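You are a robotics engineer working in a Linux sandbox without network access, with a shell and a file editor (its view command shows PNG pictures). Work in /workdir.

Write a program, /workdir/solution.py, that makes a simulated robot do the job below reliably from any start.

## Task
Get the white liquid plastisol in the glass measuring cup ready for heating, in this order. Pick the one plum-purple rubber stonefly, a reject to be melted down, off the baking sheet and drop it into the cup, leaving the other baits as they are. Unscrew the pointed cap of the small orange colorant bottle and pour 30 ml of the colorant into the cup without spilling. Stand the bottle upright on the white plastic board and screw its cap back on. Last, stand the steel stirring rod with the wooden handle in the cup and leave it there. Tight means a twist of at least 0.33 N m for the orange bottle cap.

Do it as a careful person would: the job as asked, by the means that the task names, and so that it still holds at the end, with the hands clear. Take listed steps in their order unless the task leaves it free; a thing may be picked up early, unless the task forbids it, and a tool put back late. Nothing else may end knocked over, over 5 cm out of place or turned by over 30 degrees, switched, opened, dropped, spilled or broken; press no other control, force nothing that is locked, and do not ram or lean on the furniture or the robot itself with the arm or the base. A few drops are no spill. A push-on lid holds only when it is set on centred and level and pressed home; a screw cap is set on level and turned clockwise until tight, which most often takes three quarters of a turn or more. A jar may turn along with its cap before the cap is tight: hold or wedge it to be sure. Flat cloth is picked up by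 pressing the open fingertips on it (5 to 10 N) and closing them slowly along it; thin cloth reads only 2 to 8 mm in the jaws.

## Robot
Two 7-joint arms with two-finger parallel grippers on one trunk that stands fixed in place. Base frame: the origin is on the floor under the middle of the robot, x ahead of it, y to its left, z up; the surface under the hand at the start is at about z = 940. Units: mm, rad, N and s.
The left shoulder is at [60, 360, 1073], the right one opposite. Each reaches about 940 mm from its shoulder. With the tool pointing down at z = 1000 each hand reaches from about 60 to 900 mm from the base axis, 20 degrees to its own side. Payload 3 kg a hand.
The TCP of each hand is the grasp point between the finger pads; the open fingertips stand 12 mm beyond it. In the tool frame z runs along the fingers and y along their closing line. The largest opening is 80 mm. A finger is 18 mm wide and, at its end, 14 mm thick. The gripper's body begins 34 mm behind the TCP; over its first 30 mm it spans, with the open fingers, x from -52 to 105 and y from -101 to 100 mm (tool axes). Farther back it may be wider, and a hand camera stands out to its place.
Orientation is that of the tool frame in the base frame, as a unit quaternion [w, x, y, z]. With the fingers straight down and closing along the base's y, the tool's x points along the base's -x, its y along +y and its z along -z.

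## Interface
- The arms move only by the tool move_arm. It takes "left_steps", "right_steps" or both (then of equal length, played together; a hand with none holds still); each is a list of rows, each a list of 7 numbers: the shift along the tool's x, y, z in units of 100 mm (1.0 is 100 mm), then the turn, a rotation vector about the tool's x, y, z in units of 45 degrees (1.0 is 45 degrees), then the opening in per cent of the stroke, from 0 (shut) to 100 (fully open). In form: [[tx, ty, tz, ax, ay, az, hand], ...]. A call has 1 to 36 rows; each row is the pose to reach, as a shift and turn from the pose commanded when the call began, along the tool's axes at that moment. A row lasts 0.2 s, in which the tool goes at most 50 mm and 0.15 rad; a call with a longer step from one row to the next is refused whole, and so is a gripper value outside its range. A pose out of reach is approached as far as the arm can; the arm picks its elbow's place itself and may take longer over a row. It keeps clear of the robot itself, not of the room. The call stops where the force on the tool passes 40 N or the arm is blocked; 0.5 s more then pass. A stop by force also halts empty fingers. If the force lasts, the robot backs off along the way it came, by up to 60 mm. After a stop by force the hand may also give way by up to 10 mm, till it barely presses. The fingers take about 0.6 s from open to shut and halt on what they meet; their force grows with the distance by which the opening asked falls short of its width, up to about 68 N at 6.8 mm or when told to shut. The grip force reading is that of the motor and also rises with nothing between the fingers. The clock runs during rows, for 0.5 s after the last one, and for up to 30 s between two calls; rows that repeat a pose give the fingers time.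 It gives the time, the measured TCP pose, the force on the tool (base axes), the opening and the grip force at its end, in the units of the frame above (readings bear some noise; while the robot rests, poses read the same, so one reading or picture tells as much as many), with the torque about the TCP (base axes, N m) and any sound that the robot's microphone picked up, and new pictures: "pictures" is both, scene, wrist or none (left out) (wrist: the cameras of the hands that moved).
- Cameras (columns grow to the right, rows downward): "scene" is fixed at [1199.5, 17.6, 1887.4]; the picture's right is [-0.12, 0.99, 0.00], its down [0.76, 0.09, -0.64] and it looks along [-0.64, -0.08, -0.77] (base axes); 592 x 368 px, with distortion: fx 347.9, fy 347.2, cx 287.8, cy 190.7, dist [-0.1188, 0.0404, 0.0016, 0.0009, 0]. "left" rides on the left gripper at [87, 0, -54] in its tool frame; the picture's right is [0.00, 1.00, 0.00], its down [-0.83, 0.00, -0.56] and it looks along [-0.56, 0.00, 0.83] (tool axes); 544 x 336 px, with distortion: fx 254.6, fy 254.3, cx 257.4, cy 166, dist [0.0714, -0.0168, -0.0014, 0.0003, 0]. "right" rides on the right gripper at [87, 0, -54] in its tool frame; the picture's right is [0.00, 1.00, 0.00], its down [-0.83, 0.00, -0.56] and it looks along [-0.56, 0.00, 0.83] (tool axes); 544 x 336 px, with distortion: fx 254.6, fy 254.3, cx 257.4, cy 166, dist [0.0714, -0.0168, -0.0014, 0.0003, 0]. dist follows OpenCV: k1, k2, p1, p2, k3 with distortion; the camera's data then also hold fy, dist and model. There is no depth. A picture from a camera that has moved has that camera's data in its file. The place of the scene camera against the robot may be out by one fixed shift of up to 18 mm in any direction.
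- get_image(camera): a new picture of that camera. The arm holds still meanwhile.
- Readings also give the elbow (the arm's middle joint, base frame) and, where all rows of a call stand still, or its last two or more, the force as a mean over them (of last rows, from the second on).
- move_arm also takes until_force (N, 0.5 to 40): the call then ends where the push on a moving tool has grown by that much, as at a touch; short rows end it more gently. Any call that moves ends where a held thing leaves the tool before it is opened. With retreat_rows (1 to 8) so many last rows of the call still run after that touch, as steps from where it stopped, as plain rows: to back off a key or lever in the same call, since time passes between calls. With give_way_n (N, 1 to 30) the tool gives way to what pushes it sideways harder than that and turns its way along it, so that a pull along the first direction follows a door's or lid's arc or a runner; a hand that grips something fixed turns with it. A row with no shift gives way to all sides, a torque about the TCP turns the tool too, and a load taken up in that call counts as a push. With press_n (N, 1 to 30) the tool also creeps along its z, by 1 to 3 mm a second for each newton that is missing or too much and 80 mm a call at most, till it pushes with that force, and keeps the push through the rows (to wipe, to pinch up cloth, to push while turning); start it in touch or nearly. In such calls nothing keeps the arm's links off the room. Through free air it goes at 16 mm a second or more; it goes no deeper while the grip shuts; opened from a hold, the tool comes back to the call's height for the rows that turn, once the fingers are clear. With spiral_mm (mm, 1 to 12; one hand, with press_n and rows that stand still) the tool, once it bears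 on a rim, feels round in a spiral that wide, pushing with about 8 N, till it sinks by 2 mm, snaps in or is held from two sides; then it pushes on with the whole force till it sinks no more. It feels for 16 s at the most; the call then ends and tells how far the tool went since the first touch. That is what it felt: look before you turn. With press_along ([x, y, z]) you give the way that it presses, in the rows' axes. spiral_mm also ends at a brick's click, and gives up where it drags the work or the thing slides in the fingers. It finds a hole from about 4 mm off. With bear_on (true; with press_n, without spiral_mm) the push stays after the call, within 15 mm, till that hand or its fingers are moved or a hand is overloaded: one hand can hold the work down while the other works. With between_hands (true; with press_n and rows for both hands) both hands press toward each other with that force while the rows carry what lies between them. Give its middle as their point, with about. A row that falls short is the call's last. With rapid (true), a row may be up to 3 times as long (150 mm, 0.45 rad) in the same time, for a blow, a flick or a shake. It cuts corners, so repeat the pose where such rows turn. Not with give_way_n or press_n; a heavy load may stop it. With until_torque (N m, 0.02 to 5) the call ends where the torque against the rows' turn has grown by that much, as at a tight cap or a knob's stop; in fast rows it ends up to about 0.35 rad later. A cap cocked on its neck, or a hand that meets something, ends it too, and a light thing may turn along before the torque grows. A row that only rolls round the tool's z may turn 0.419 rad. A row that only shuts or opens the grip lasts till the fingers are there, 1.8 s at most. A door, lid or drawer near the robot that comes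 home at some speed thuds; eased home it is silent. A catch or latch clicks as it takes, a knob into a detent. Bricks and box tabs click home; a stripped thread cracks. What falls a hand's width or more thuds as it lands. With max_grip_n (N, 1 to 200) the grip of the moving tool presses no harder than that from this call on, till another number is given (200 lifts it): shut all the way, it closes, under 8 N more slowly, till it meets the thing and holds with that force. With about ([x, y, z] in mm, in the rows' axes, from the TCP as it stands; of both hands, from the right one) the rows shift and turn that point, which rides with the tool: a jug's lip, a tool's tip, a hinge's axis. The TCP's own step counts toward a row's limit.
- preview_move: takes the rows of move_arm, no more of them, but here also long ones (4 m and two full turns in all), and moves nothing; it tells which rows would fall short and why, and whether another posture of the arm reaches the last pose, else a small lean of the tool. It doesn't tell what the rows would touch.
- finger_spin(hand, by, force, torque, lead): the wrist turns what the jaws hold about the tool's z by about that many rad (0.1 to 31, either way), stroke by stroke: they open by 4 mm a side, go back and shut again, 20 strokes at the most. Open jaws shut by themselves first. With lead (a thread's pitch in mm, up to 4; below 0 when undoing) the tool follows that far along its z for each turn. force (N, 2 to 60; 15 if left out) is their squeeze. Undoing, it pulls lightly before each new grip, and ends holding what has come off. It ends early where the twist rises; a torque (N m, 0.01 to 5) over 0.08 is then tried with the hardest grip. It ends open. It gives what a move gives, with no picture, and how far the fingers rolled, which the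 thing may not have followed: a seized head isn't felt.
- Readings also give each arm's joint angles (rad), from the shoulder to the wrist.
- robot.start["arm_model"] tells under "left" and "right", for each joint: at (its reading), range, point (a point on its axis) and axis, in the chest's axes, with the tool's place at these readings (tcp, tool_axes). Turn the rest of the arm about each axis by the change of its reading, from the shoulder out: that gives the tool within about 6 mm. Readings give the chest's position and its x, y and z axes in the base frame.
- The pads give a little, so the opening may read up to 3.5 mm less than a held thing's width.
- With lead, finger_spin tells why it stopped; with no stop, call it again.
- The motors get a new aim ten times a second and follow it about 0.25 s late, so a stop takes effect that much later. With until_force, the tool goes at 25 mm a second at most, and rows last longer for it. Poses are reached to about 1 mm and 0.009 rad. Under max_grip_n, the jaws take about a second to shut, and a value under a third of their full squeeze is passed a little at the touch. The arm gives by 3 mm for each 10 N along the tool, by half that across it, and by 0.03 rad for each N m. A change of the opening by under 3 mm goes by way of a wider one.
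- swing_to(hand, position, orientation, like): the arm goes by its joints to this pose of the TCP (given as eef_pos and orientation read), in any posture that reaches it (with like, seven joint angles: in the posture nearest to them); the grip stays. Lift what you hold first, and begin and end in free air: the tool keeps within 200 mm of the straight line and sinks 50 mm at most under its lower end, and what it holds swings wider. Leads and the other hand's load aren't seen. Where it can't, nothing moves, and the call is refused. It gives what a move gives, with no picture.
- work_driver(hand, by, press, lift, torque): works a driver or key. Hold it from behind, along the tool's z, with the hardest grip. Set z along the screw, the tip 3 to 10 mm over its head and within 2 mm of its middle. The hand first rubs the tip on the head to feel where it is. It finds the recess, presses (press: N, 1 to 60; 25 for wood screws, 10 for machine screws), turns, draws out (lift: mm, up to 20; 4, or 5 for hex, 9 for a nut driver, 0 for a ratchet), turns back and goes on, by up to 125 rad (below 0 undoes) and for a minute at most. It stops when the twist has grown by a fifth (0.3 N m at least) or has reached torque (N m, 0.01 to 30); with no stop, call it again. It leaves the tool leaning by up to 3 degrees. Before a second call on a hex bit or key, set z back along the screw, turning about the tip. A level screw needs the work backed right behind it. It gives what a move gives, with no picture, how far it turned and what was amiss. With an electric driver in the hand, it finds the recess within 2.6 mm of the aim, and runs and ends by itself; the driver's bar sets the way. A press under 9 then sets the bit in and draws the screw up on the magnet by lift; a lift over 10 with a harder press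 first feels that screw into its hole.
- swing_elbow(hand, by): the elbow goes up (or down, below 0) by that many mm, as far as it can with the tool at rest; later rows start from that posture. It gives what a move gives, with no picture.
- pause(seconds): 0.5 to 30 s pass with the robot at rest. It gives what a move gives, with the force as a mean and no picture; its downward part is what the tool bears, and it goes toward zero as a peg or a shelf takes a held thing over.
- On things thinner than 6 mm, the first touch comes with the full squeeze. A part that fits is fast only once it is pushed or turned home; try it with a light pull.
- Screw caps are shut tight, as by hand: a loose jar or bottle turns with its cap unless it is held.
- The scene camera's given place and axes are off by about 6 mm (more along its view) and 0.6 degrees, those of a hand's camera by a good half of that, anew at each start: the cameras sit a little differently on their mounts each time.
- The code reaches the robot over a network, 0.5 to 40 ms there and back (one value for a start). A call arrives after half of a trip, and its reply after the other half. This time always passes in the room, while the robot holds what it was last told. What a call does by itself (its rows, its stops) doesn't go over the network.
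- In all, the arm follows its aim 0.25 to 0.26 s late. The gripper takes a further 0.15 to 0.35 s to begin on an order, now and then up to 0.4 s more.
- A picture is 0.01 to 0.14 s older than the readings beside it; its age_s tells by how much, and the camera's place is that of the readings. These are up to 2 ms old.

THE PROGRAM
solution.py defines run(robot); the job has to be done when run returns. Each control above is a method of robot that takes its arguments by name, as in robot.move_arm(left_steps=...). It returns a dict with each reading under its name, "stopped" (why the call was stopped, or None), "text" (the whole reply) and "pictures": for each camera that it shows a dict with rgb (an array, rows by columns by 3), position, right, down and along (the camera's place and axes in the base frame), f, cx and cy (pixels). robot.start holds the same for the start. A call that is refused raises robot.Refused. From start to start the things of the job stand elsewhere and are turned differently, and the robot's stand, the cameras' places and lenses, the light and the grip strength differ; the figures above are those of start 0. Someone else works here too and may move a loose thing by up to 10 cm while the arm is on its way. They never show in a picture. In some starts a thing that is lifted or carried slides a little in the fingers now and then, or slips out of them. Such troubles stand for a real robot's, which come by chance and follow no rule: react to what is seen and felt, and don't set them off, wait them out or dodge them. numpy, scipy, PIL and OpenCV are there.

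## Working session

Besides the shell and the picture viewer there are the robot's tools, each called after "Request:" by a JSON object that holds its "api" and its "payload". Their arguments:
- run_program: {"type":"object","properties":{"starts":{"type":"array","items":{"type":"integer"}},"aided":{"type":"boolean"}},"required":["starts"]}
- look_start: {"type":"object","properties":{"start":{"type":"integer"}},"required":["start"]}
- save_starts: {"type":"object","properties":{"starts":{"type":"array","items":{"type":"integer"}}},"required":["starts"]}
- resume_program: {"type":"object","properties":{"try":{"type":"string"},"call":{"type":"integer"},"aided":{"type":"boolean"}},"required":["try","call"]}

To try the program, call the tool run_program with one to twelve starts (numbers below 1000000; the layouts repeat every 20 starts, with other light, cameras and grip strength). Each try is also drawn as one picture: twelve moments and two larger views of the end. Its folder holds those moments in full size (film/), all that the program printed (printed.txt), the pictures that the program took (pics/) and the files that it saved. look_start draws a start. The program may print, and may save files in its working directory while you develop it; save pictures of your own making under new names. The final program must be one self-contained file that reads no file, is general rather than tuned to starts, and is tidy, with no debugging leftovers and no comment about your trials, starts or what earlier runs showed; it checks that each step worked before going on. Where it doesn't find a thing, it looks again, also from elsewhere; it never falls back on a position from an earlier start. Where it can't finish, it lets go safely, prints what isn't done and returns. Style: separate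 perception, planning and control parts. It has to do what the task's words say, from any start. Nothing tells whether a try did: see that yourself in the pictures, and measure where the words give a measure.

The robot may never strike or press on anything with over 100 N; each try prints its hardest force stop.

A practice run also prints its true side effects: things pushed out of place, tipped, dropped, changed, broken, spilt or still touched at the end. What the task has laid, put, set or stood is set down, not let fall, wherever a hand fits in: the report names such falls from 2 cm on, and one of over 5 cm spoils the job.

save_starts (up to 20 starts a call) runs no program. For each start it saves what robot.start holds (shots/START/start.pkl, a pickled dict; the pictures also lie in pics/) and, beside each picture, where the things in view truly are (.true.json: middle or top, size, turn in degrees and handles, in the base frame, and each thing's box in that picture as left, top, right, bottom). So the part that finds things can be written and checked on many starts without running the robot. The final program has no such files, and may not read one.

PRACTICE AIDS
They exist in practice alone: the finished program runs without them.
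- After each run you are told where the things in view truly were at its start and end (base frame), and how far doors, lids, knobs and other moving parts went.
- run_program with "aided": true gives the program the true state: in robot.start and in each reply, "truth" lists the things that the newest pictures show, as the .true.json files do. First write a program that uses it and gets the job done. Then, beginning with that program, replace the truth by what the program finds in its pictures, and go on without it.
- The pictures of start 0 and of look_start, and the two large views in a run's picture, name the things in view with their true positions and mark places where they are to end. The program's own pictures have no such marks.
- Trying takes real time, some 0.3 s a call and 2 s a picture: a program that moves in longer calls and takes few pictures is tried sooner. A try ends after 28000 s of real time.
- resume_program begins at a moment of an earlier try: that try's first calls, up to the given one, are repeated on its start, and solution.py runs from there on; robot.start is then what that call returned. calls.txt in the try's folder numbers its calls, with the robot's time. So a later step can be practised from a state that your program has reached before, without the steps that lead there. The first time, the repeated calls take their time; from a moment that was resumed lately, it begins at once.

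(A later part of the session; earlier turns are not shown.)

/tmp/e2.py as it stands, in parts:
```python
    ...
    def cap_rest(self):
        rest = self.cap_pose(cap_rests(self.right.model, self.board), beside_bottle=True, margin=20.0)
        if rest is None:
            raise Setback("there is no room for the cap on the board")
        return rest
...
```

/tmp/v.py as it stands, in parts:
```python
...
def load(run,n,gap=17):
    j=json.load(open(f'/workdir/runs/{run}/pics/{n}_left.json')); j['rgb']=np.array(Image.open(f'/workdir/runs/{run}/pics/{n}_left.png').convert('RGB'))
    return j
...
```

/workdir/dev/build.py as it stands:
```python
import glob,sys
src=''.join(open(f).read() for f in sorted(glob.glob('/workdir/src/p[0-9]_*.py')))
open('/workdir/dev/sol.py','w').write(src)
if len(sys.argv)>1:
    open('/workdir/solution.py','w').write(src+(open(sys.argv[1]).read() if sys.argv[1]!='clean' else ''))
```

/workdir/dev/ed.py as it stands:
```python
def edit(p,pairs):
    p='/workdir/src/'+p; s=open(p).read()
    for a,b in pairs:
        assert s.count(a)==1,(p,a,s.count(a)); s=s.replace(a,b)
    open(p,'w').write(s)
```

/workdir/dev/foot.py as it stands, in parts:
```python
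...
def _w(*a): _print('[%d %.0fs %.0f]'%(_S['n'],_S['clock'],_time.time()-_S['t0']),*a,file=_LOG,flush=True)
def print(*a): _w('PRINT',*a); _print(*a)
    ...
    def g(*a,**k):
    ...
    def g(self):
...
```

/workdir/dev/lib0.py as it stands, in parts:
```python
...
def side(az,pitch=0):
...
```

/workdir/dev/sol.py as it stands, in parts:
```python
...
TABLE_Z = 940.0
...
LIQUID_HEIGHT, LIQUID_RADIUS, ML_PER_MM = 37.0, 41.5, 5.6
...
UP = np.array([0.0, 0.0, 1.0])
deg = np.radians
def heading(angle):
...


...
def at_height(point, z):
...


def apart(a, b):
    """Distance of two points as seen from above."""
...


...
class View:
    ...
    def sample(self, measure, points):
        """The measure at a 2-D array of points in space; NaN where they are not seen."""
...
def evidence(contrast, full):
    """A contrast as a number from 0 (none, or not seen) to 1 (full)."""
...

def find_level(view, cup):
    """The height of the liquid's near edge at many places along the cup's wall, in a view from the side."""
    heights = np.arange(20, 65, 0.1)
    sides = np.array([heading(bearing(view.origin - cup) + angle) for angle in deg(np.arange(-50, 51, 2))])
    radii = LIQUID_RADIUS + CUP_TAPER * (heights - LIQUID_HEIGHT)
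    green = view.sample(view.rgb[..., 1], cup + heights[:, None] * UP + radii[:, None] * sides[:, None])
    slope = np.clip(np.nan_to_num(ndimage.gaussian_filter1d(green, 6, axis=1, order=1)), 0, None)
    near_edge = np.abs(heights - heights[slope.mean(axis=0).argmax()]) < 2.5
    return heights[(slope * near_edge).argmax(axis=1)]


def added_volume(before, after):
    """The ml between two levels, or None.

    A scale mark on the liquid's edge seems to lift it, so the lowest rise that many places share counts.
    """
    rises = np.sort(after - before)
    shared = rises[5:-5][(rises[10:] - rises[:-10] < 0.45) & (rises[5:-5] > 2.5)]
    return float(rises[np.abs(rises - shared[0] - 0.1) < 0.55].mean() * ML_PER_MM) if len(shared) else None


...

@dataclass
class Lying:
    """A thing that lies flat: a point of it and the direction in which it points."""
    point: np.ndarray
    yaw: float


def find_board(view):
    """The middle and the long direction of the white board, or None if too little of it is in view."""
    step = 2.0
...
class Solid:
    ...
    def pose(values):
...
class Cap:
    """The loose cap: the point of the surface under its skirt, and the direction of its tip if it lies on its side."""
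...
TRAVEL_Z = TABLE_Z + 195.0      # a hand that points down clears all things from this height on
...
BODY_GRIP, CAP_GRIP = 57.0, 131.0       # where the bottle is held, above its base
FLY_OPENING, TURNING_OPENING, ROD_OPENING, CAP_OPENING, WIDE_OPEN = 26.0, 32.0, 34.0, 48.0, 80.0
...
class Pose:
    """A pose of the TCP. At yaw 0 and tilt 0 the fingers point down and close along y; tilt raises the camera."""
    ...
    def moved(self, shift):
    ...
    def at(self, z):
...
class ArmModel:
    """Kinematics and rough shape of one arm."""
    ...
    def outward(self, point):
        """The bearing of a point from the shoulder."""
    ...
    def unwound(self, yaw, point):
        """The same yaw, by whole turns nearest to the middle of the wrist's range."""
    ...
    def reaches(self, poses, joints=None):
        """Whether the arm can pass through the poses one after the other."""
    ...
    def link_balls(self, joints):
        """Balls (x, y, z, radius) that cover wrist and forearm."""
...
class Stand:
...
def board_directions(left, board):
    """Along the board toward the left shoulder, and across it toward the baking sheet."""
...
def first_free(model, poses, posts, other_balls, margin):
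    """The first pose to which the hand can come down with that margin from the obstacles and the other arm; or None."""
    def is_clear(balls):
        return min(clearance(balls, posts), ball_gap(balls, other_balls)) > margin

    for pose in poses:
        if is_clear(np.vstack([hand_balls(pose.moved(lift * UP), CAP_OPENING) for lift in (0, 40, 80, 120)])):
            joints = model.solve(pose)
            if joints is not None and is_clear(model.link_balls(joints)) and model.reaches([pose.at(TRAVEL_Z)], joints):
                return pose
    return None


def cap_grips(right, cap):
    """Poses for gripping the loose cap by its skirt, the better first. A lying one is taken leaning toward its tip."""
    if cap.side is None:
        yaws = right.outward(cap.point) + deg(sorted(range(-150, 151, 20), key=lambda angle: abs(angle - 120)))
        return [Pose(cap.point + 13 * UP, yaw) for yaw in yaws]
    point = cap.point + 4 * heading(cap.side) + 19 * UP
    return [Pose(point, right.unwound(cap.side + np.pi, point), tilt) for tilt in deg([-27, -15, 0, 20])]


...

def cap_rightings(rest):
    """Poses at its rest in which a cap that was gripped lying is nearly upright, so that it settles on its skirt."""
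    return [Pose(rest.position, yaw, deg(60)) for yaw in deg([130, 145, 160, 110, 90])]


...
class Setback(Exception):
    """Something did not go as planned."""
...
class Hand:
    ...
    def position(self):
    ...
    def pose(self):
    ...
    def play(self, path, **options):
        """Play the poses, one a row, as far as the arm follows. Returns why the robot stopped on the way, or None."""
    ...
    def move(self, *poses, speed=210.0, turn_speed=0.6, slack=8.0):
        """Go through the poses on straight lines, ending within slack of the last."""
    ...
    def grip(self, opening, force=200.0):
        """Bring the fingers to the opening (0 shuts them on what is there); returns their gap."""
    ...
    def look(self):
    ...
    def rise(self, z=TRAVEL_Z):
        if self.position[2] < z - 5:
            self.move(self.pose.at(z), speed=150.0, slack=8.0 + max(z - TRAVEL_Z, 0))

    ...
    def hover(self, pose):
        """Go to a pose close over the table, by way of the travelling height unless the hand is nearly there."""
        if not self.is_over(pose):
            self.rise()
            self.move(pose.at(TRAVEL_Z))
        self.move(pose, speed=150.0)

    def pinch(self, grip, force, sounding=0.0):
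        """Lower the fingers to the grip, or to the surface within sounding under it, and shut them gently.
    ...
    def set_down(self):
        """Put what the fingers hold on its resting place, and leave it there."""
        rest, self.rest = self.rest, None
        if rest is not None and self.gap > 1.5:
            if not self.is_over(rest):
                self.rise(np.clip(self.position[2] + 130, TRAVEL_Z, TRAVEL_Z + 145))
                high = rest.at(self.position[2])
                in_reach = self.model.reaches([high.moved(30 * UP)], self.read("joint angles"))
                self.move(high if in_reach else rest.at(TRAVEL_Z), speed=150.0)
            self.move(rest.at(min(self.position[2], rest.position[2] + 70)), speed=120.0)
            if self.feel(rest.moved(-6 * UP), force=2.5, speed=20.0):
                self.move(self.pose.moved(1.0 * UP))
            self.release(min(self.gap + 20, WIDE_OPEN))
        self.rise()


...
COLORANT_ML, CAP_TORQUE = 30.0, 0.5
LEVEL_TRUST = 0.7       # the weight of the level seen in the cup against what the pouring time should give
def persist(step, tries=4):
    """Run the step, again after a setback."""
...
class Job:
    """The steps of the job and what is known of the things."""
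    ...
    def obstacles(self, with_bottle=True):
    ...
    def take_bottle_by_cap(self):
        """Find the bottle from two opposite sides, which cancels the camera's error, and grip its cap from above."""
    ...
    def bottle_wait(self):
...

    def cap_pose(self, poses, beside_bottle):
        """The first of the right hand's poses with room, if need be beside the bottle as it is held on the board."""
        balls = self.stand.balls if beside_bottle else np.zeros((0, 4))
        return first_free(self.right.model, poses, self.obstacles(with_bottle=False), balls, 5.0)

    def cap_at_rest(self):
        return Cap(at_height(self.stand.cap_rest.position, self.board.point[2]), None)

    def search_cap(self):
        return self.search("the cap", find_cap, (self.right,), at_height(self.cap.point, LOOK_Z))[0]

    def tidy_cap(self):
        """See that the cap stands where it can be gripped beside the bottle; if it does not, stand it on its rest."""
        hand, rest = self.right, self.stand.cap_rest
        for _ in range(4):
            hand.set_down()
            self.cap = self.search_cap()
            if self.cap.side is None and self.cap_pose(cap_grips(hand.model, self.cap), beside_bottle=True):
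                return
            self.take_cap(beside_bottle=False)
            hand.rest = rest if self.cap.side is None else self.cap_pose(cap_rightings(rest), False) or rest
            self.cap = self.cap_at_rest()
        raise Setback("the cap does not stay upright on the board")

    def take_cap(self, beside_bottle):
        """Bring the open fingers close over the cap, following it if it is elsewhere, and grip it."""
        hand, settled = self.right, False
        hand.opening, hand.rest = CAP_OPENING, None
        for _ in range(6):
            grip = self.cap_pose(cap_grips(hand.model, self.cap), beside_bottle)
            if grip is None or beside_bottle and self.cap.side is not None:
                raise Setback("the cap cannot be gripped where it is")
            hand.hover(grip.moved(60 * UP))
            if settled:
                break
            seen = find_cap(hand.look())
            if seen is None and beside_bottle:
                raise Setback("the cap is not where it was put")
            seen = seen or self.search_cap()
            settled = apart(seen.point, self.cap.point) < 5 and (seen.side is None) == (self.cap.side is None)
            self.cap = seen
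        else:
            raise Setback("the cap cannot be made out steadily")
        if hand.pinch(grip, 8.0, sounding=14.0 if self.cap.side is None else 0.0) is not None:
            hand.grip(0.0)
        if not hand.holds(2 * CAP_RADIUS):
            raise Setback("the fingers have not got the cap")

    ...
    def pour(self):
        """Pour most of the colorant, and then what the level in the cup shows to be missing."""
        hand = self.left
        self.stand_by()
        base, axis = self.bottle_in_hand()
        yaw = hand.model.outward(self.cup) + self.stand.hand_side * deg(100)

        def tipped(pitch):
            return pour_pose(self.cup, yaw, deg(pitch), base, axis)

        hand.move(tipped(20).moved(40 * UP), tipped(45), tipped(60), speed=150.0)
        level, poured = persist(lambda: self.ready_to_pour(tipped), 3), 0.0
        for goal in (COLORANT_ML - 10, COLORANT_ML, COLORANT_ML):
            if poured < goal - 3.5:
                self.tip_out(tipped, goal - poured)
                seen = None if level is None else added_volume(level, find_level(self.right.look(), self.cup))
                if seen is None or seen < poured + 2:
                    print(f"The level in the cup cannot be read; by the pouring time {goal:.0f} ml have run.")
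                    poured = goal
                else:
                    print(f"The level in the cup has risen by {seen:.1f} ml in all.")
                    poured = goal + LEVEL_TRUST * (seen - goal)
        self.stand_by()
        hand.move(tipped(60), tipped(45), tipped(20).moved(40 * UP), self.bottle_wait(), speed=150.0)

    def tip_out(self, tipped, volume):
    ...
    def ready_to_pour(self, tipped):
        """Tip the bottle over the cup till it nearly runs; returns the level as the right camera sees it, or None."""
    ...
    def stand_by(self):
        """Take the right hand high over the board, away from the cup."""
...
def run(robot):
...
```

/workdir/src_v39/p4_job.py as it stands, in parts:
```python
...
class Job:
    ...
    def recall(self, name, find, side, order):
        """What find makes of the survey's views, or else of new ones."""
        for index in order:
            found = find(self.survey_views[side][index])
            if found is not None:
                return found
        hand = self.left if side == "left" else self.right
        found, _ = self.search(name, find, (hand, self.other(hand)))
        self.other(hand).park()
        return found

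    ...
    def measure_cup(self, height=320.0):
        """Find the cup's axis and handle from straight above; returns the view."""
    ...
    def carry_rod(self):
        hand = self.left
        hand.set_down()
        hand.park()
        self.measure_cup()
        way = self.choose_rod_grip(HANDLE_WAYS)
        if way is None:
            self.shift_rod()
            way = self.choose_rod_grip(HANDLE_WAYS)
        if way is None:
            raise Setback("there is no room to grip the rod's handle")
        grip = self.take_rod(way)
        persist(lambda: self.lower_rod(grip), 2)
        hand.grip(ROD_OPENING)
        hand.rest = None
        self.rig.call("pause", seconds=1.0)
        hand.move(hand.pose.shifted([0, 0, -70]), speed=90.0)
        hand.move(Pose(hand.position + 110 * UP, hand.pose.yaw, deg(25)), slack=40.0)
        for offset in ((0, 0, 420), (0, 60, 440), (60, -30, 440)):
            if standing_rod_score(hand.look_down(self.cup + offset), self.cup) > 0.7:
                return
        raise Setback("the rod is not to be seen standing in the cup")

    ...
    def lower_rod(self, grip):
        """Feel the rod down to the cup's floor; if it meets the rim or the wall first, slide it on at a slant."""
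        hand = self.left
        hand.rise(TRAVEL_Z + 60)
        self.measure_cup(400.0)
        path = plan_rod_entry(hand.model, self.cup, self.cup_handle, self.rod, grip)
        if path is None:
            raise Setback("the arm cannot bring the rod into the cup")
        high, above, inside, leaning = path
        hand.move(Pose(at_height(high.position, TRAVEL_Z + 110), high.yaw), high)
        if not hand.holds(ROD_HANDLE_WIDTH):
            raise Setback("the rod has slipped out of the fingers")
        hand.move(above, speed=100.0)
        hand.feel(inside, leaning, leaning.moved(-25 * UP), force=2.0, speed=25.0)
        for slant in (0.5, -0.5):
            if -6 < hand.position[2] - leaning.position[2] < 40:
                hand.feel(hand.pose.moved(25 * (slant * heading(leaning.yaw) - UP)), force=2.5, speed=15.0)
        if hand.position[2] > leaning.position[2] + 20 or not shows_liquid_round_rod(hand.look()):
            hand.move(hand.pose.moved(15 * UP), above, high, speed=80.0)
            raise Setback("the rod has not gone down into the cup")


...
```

```bash
cd /workdir; python3 - <<'E'
import sys; sys.path.insert(0,'dev')
from ed import edit
edit('p1_see.py',[
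('''def find_level(view, cup):
    """The height of the liquid's near edge at many places along the cup's wall, in a view from the side."""
''','''@dataclass
class Level:
    """The liquid in the cup as seen from the side."""
    edge: np.ndarray        # the height of its near edge at many places along the wall
    spots: float            # the height of the green spots of colorant that float on it; NaN if there are none


def find_level(view, cup):
'''),
('''    return heights[(slope * near_edge).argmax(axis=1)]
''','''    across = np.arange(-35, 35, 0.5)[:, None] * np.cross(sides[len(sides) // 2], UP)
    spots = evidence(-0.15 - view.sample(view.redness, cup + heights[:, None, None] * UP + across), 0.15).sum(axis=1)
    return Level(heights[(slope * near_edge).argmax(axis=1)], spots @ heights / spots.sum() if spots.sum() > 200 else np.nan)
'''),
('''"""The ml between two levels, or None.''','''"""The ml between the edges of two levels, or None.'''),
('''rises = np.sort(after - before)''','''rises = np.sort(after.edge - before.edge)'''),
])
edit('p4_job.py',[
('''        level, poured = persist(lambda: self.ready_to_pour(tipped), 3), 0.0
''','''        levels, poured = [persist(lambda: self.ready_to_pour(tipped), 3)], 0.0
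'''),
('''                seen = None if level is None else added_volume(level, find_level(self.right.look(), self.cup))
                if seen is None or seen < poured + 2:
                    print(f"The level in the cup cannot be read; by the pouring time {goal:.0f} ml have run.")
                    poured = goal
                else:
                    print(f"The level in the cup has risen by {seen:.1f} ml in all.")
                    poured = goal + LEVEL_TRUST * (seen - goal)
        self.stand_by()
        hand.move(tipped(60), tipped(45), tipped(20).moved(40 * UP), self.bottle_wait(), speed=150.0)
''','''                poured = self.gauge_pour(levels, poured, goal)
        self.stand_by()
        hand.move(tipped(60), tipped(45), tipped(20).moved(40 * UP), self.bottle_wait(), speed=150.0)
        if poured < COLORANT_ML - 5:
            raise Setback(f"only {poured:.0f} ml have run out of the bottle")

    def gauge_pour(self, levels, poured, goal):
        """How much has run in all, after a pour that was to bring it from poured to goal; adds to the levels seen."""
        if levels[0] is not None:
            levels.append(find_level(self.right.look(), self.cup))
            seen, lift = added_volume(levels[0], levels[-1]), ML_PER_MM * (levels[-1].spots - levels[-2].spots)
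            if seen is not None and seen > poured + 2:
                print(f"The level in the cup has risen by {seen:.1f} ml in all.")
                return goal + LEVEL_TRUST * (seen - goal)
            if np.isfinite(lift):
                print(f"The spots on the liquid have risen by {lift:.1f} ml more.")
                return goal if lift > 0.25 * (goal - poured) else poured
        print(f"The level in the cup cannot be read; by the pouring time {goal:.0f} ml have run.")
        return goal
'''),
('''    def cap_pose(self, poses, beside_bottle):
        """The first of the right hand's poses with room, if need be beside the bottle as it is held on the board."""
        balls = self.stand.balls if beside_bottle else np.zeros((0, 4))
        return first_free(self.right.model, poses, self.obstacles(with_bottle=False), balls, 5.0)
''','''    def cap_pose(self, poses, beside_bottle):
        """The first of the right hand's poses with room, if need be beside the bottle as it is held on the board."""
        balls = self.stand.balls if beside_bottle else np.zeros((0, 4))
        return first_free(self.right.model, poses, self.obstacles(with_bottle=False), balls, 5.0)

    def cap_grip(self, beside_bottle):
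        """How to grip the cap, or None. Beside the bottle it is taken to be screwed on, so the hand must be upright."""
        upright = cap_grips(self.right.model, self.cap)
        return self.cap_pose(upright if beside_bottle else upright + leaning_cap_grips(self.right.model, self.cap),
                             beside_bottle)
'''),
('''            if self.cap.side is None and self.cap_pose(cap_grips(hand.model, self.cap), beside_bottle=True):
                return
            self.take_cap(beside_bottle=False)
            hand.rest = rest if self.cap.side is None else self.cap_pose(cap_rightings(rest), False) or rest
''','''            if self.cap_grip(beside_bottle=True):
                return
            self.take_cap(beside_bottle=False)
            hand.rest = self.cap_pose(cap_settings(rest, self.cap, hand.pose.tilt), beside_bottle=False) or rest
'''),
('''            grip = self.cap_pose(cap_grips(hand.model, self.cap), beside_bottle)
            if grip is None or beside_bottle and self.cap.side is not None:
''','''            grip = self.cap_grip(beside_bottle)
            if grip is None:
'''),
])
edit('p2_plan.py',[
('''            if joints is not None and is_clear(model.link_balls(joints)) and model.reaches([pose.at(TRAVEL_Z)], joints):
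''','''            if joints is not None and is_clear(model.link_balls(joints)) and model.reaches([pose.moved(90 * UP)], joints):
'''),
('''    """Poses for gripping the loose cap by its skirt, the better first. A lying one is taken leaning toward its tip."""
    if cap.side is None:
        yaws = right.outward(cap.point) + deg(sorted(range(-150, 151, 20), key=lambda angle: abs(angle - 120)))
        return [Pose(cap.point + 13 * UP, yaw) for yaw in yaws]
    point = cap.point + 4 * heading(cap.side) + 19 * UP
    return [Pose(point, right.unwound(cap.side + np.pi, point), tilt) for tilt in deg([-27, -15, 0, 20])]
''','''    """Upright poses for gripping the standing cap by its skirt, the better first."""
    yaws = right.outward(cap.point) + deg(sorted(range(-150, 151, 20), key=lambda angle: abs(angle - 120)))
    return [Pose(cap.point + 13 * UP, yaw) for yaw in yaws if cap.side is None]


def leaning_cap_grips(right, cap):
    """Poses for a cap that stands far out, or that lies; a lying one is best taken leaning toward its tip."""
    if cap.side is None:
        return [Pose(cap.point + 15 * UP, right.outward(cap.point) + deg(150), tilt) for tilt in deg([25, 45])]
    point = cap.point + 4 * heading(cap.side) + 19 * UP
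    return [Pose(point, right.unwound(cap.side + np.pi, point), tilt) for tilt in deg([-27, -15, 0, 20])]
'''),
('''def cap_rightings(rest):
    """Poses at its rest in which a cap that was gripped lying is nearly upright, so that it settles on its skirt."""
    return [Pose(rest.position, yaw, deg(60)) for yaw in deg([130, 145, 160, 110, 90])]
''','''def cap_settings(rest, cap, grip_tilt):
    """Poses at its rest in which the gripped cap is upright, or so nearly that it settles on its skirt."""
    tilt = grip_tilt if cap.side is None else deg(60)
    return [Pose(rest.position, yaw, tilt) for yaw in (rest.yaw, *deg([130, 145, 160, 110, 90]))]
'''),
])
edit('p3_hand.py',[
('''speed=150.0, slack=8.0 + max(z - TRAVEL_Z, 0))''','''speed=150.0, slack=30.0 + max(z - TRAVEL_Z, 0))'''),
('''            self.move(pose.at(TRAVEL_Z))
        self.move(pose, speed=150.0)''','''            self.move(pose.at(TRAVEL_Z), slack=40.0)
        self.move(pose, speed=150.0)'''),
('''rest.at(TRAVEL_Z), speed=150.0)''','''rest.at(TRAVEL_Z), speed=150.0, slack=40.0)'''),
])
E
python3 dev/build.py; python3 dev/names.py | grep -v "STEP\|MARGIN"; cat > /tmp/q.py <<'E'
import sys,pickle; sys.path.insert(0,'/workdir/dev')
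from sol import *
st=pickle.load(open('/workdir/shots/0/start.pkl','rb')); R=ArmModel(st,'right')
for r in range(740,900,10):
    c=Cap(np.array([60.+r,-360,951]),None); g=first_free(R,cap_grips(R,c)+leaning_cap_grips(R,c),[],np.zeros((0,4)),5.)
    print(r,g and (round(np.degrees(g.yaw)),round(np.degrees(g.tilt)),[R.reaches([g.at(z)]) for z in (1075,1105,1135)]))
E
python3 /tmp/q.py
```

```text
lines 1896 longest 125
740 (110, 0, [True, True, True])
750 (110, 0, [True, True, True])
760 (110, 0, [True, True, False])
770 (110, 0, [True, False, False])
780 (110, 0, [False, False, False])
790 (150, 25, [True, True, True])
800 (150, 25, [True, True, True])
810 (150, 25, [True, True, True])
820 (150, 25, [True, True, True])
830 (150, 25, [True, True, True])
840 (150, 25, [True, True, True])
850 (150, 25, [True, True, False])
860 (150, 25, [False, False, False])
870 (150, 45, [True, True, True])
880 (150, 45, [True, True, True])
890 (150, 45, [True, True, True])
```

View /workdir/runs/040_start232/film.png

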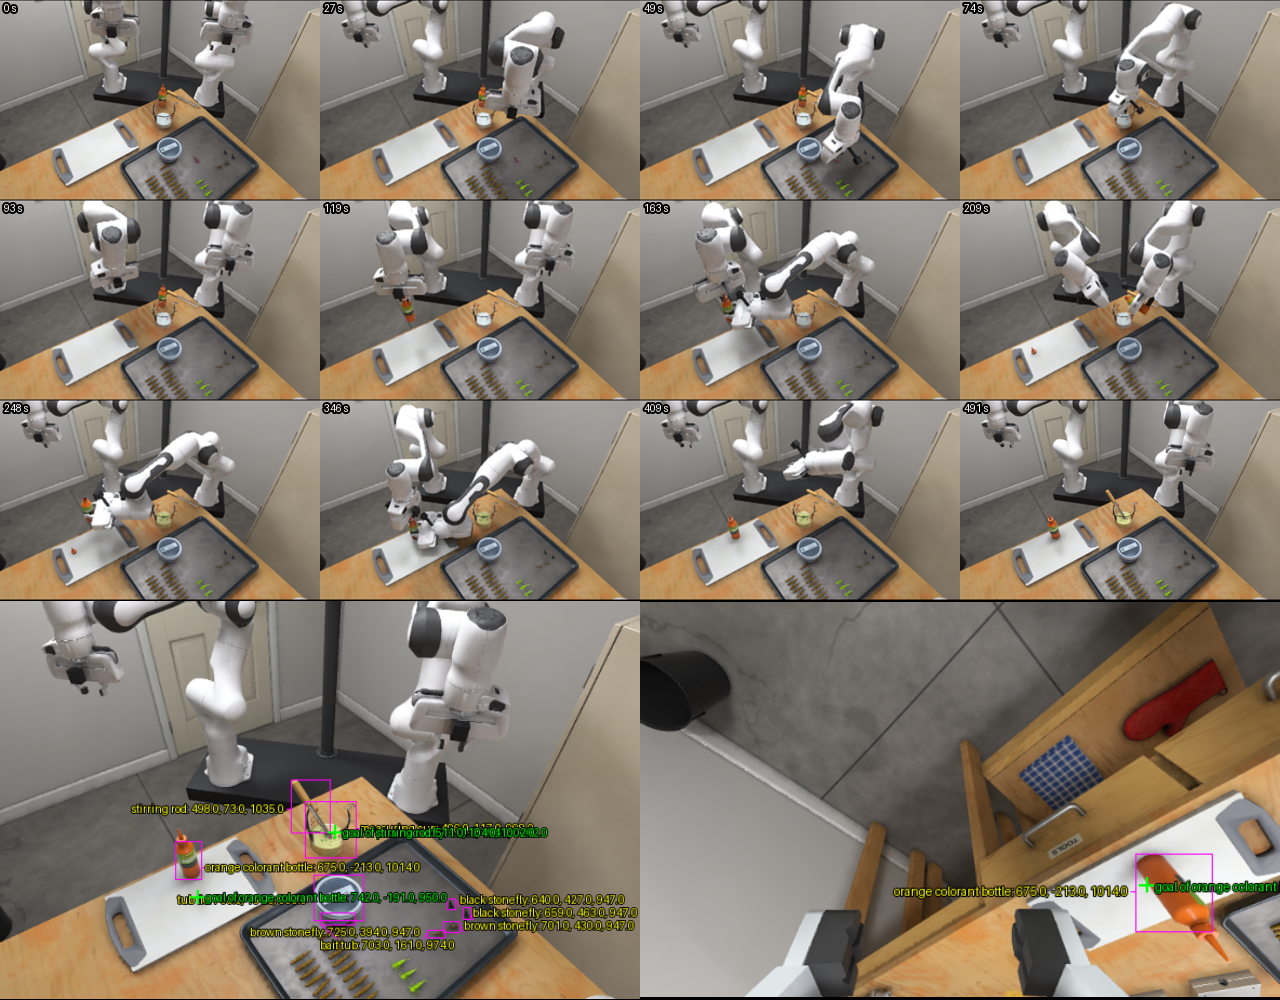

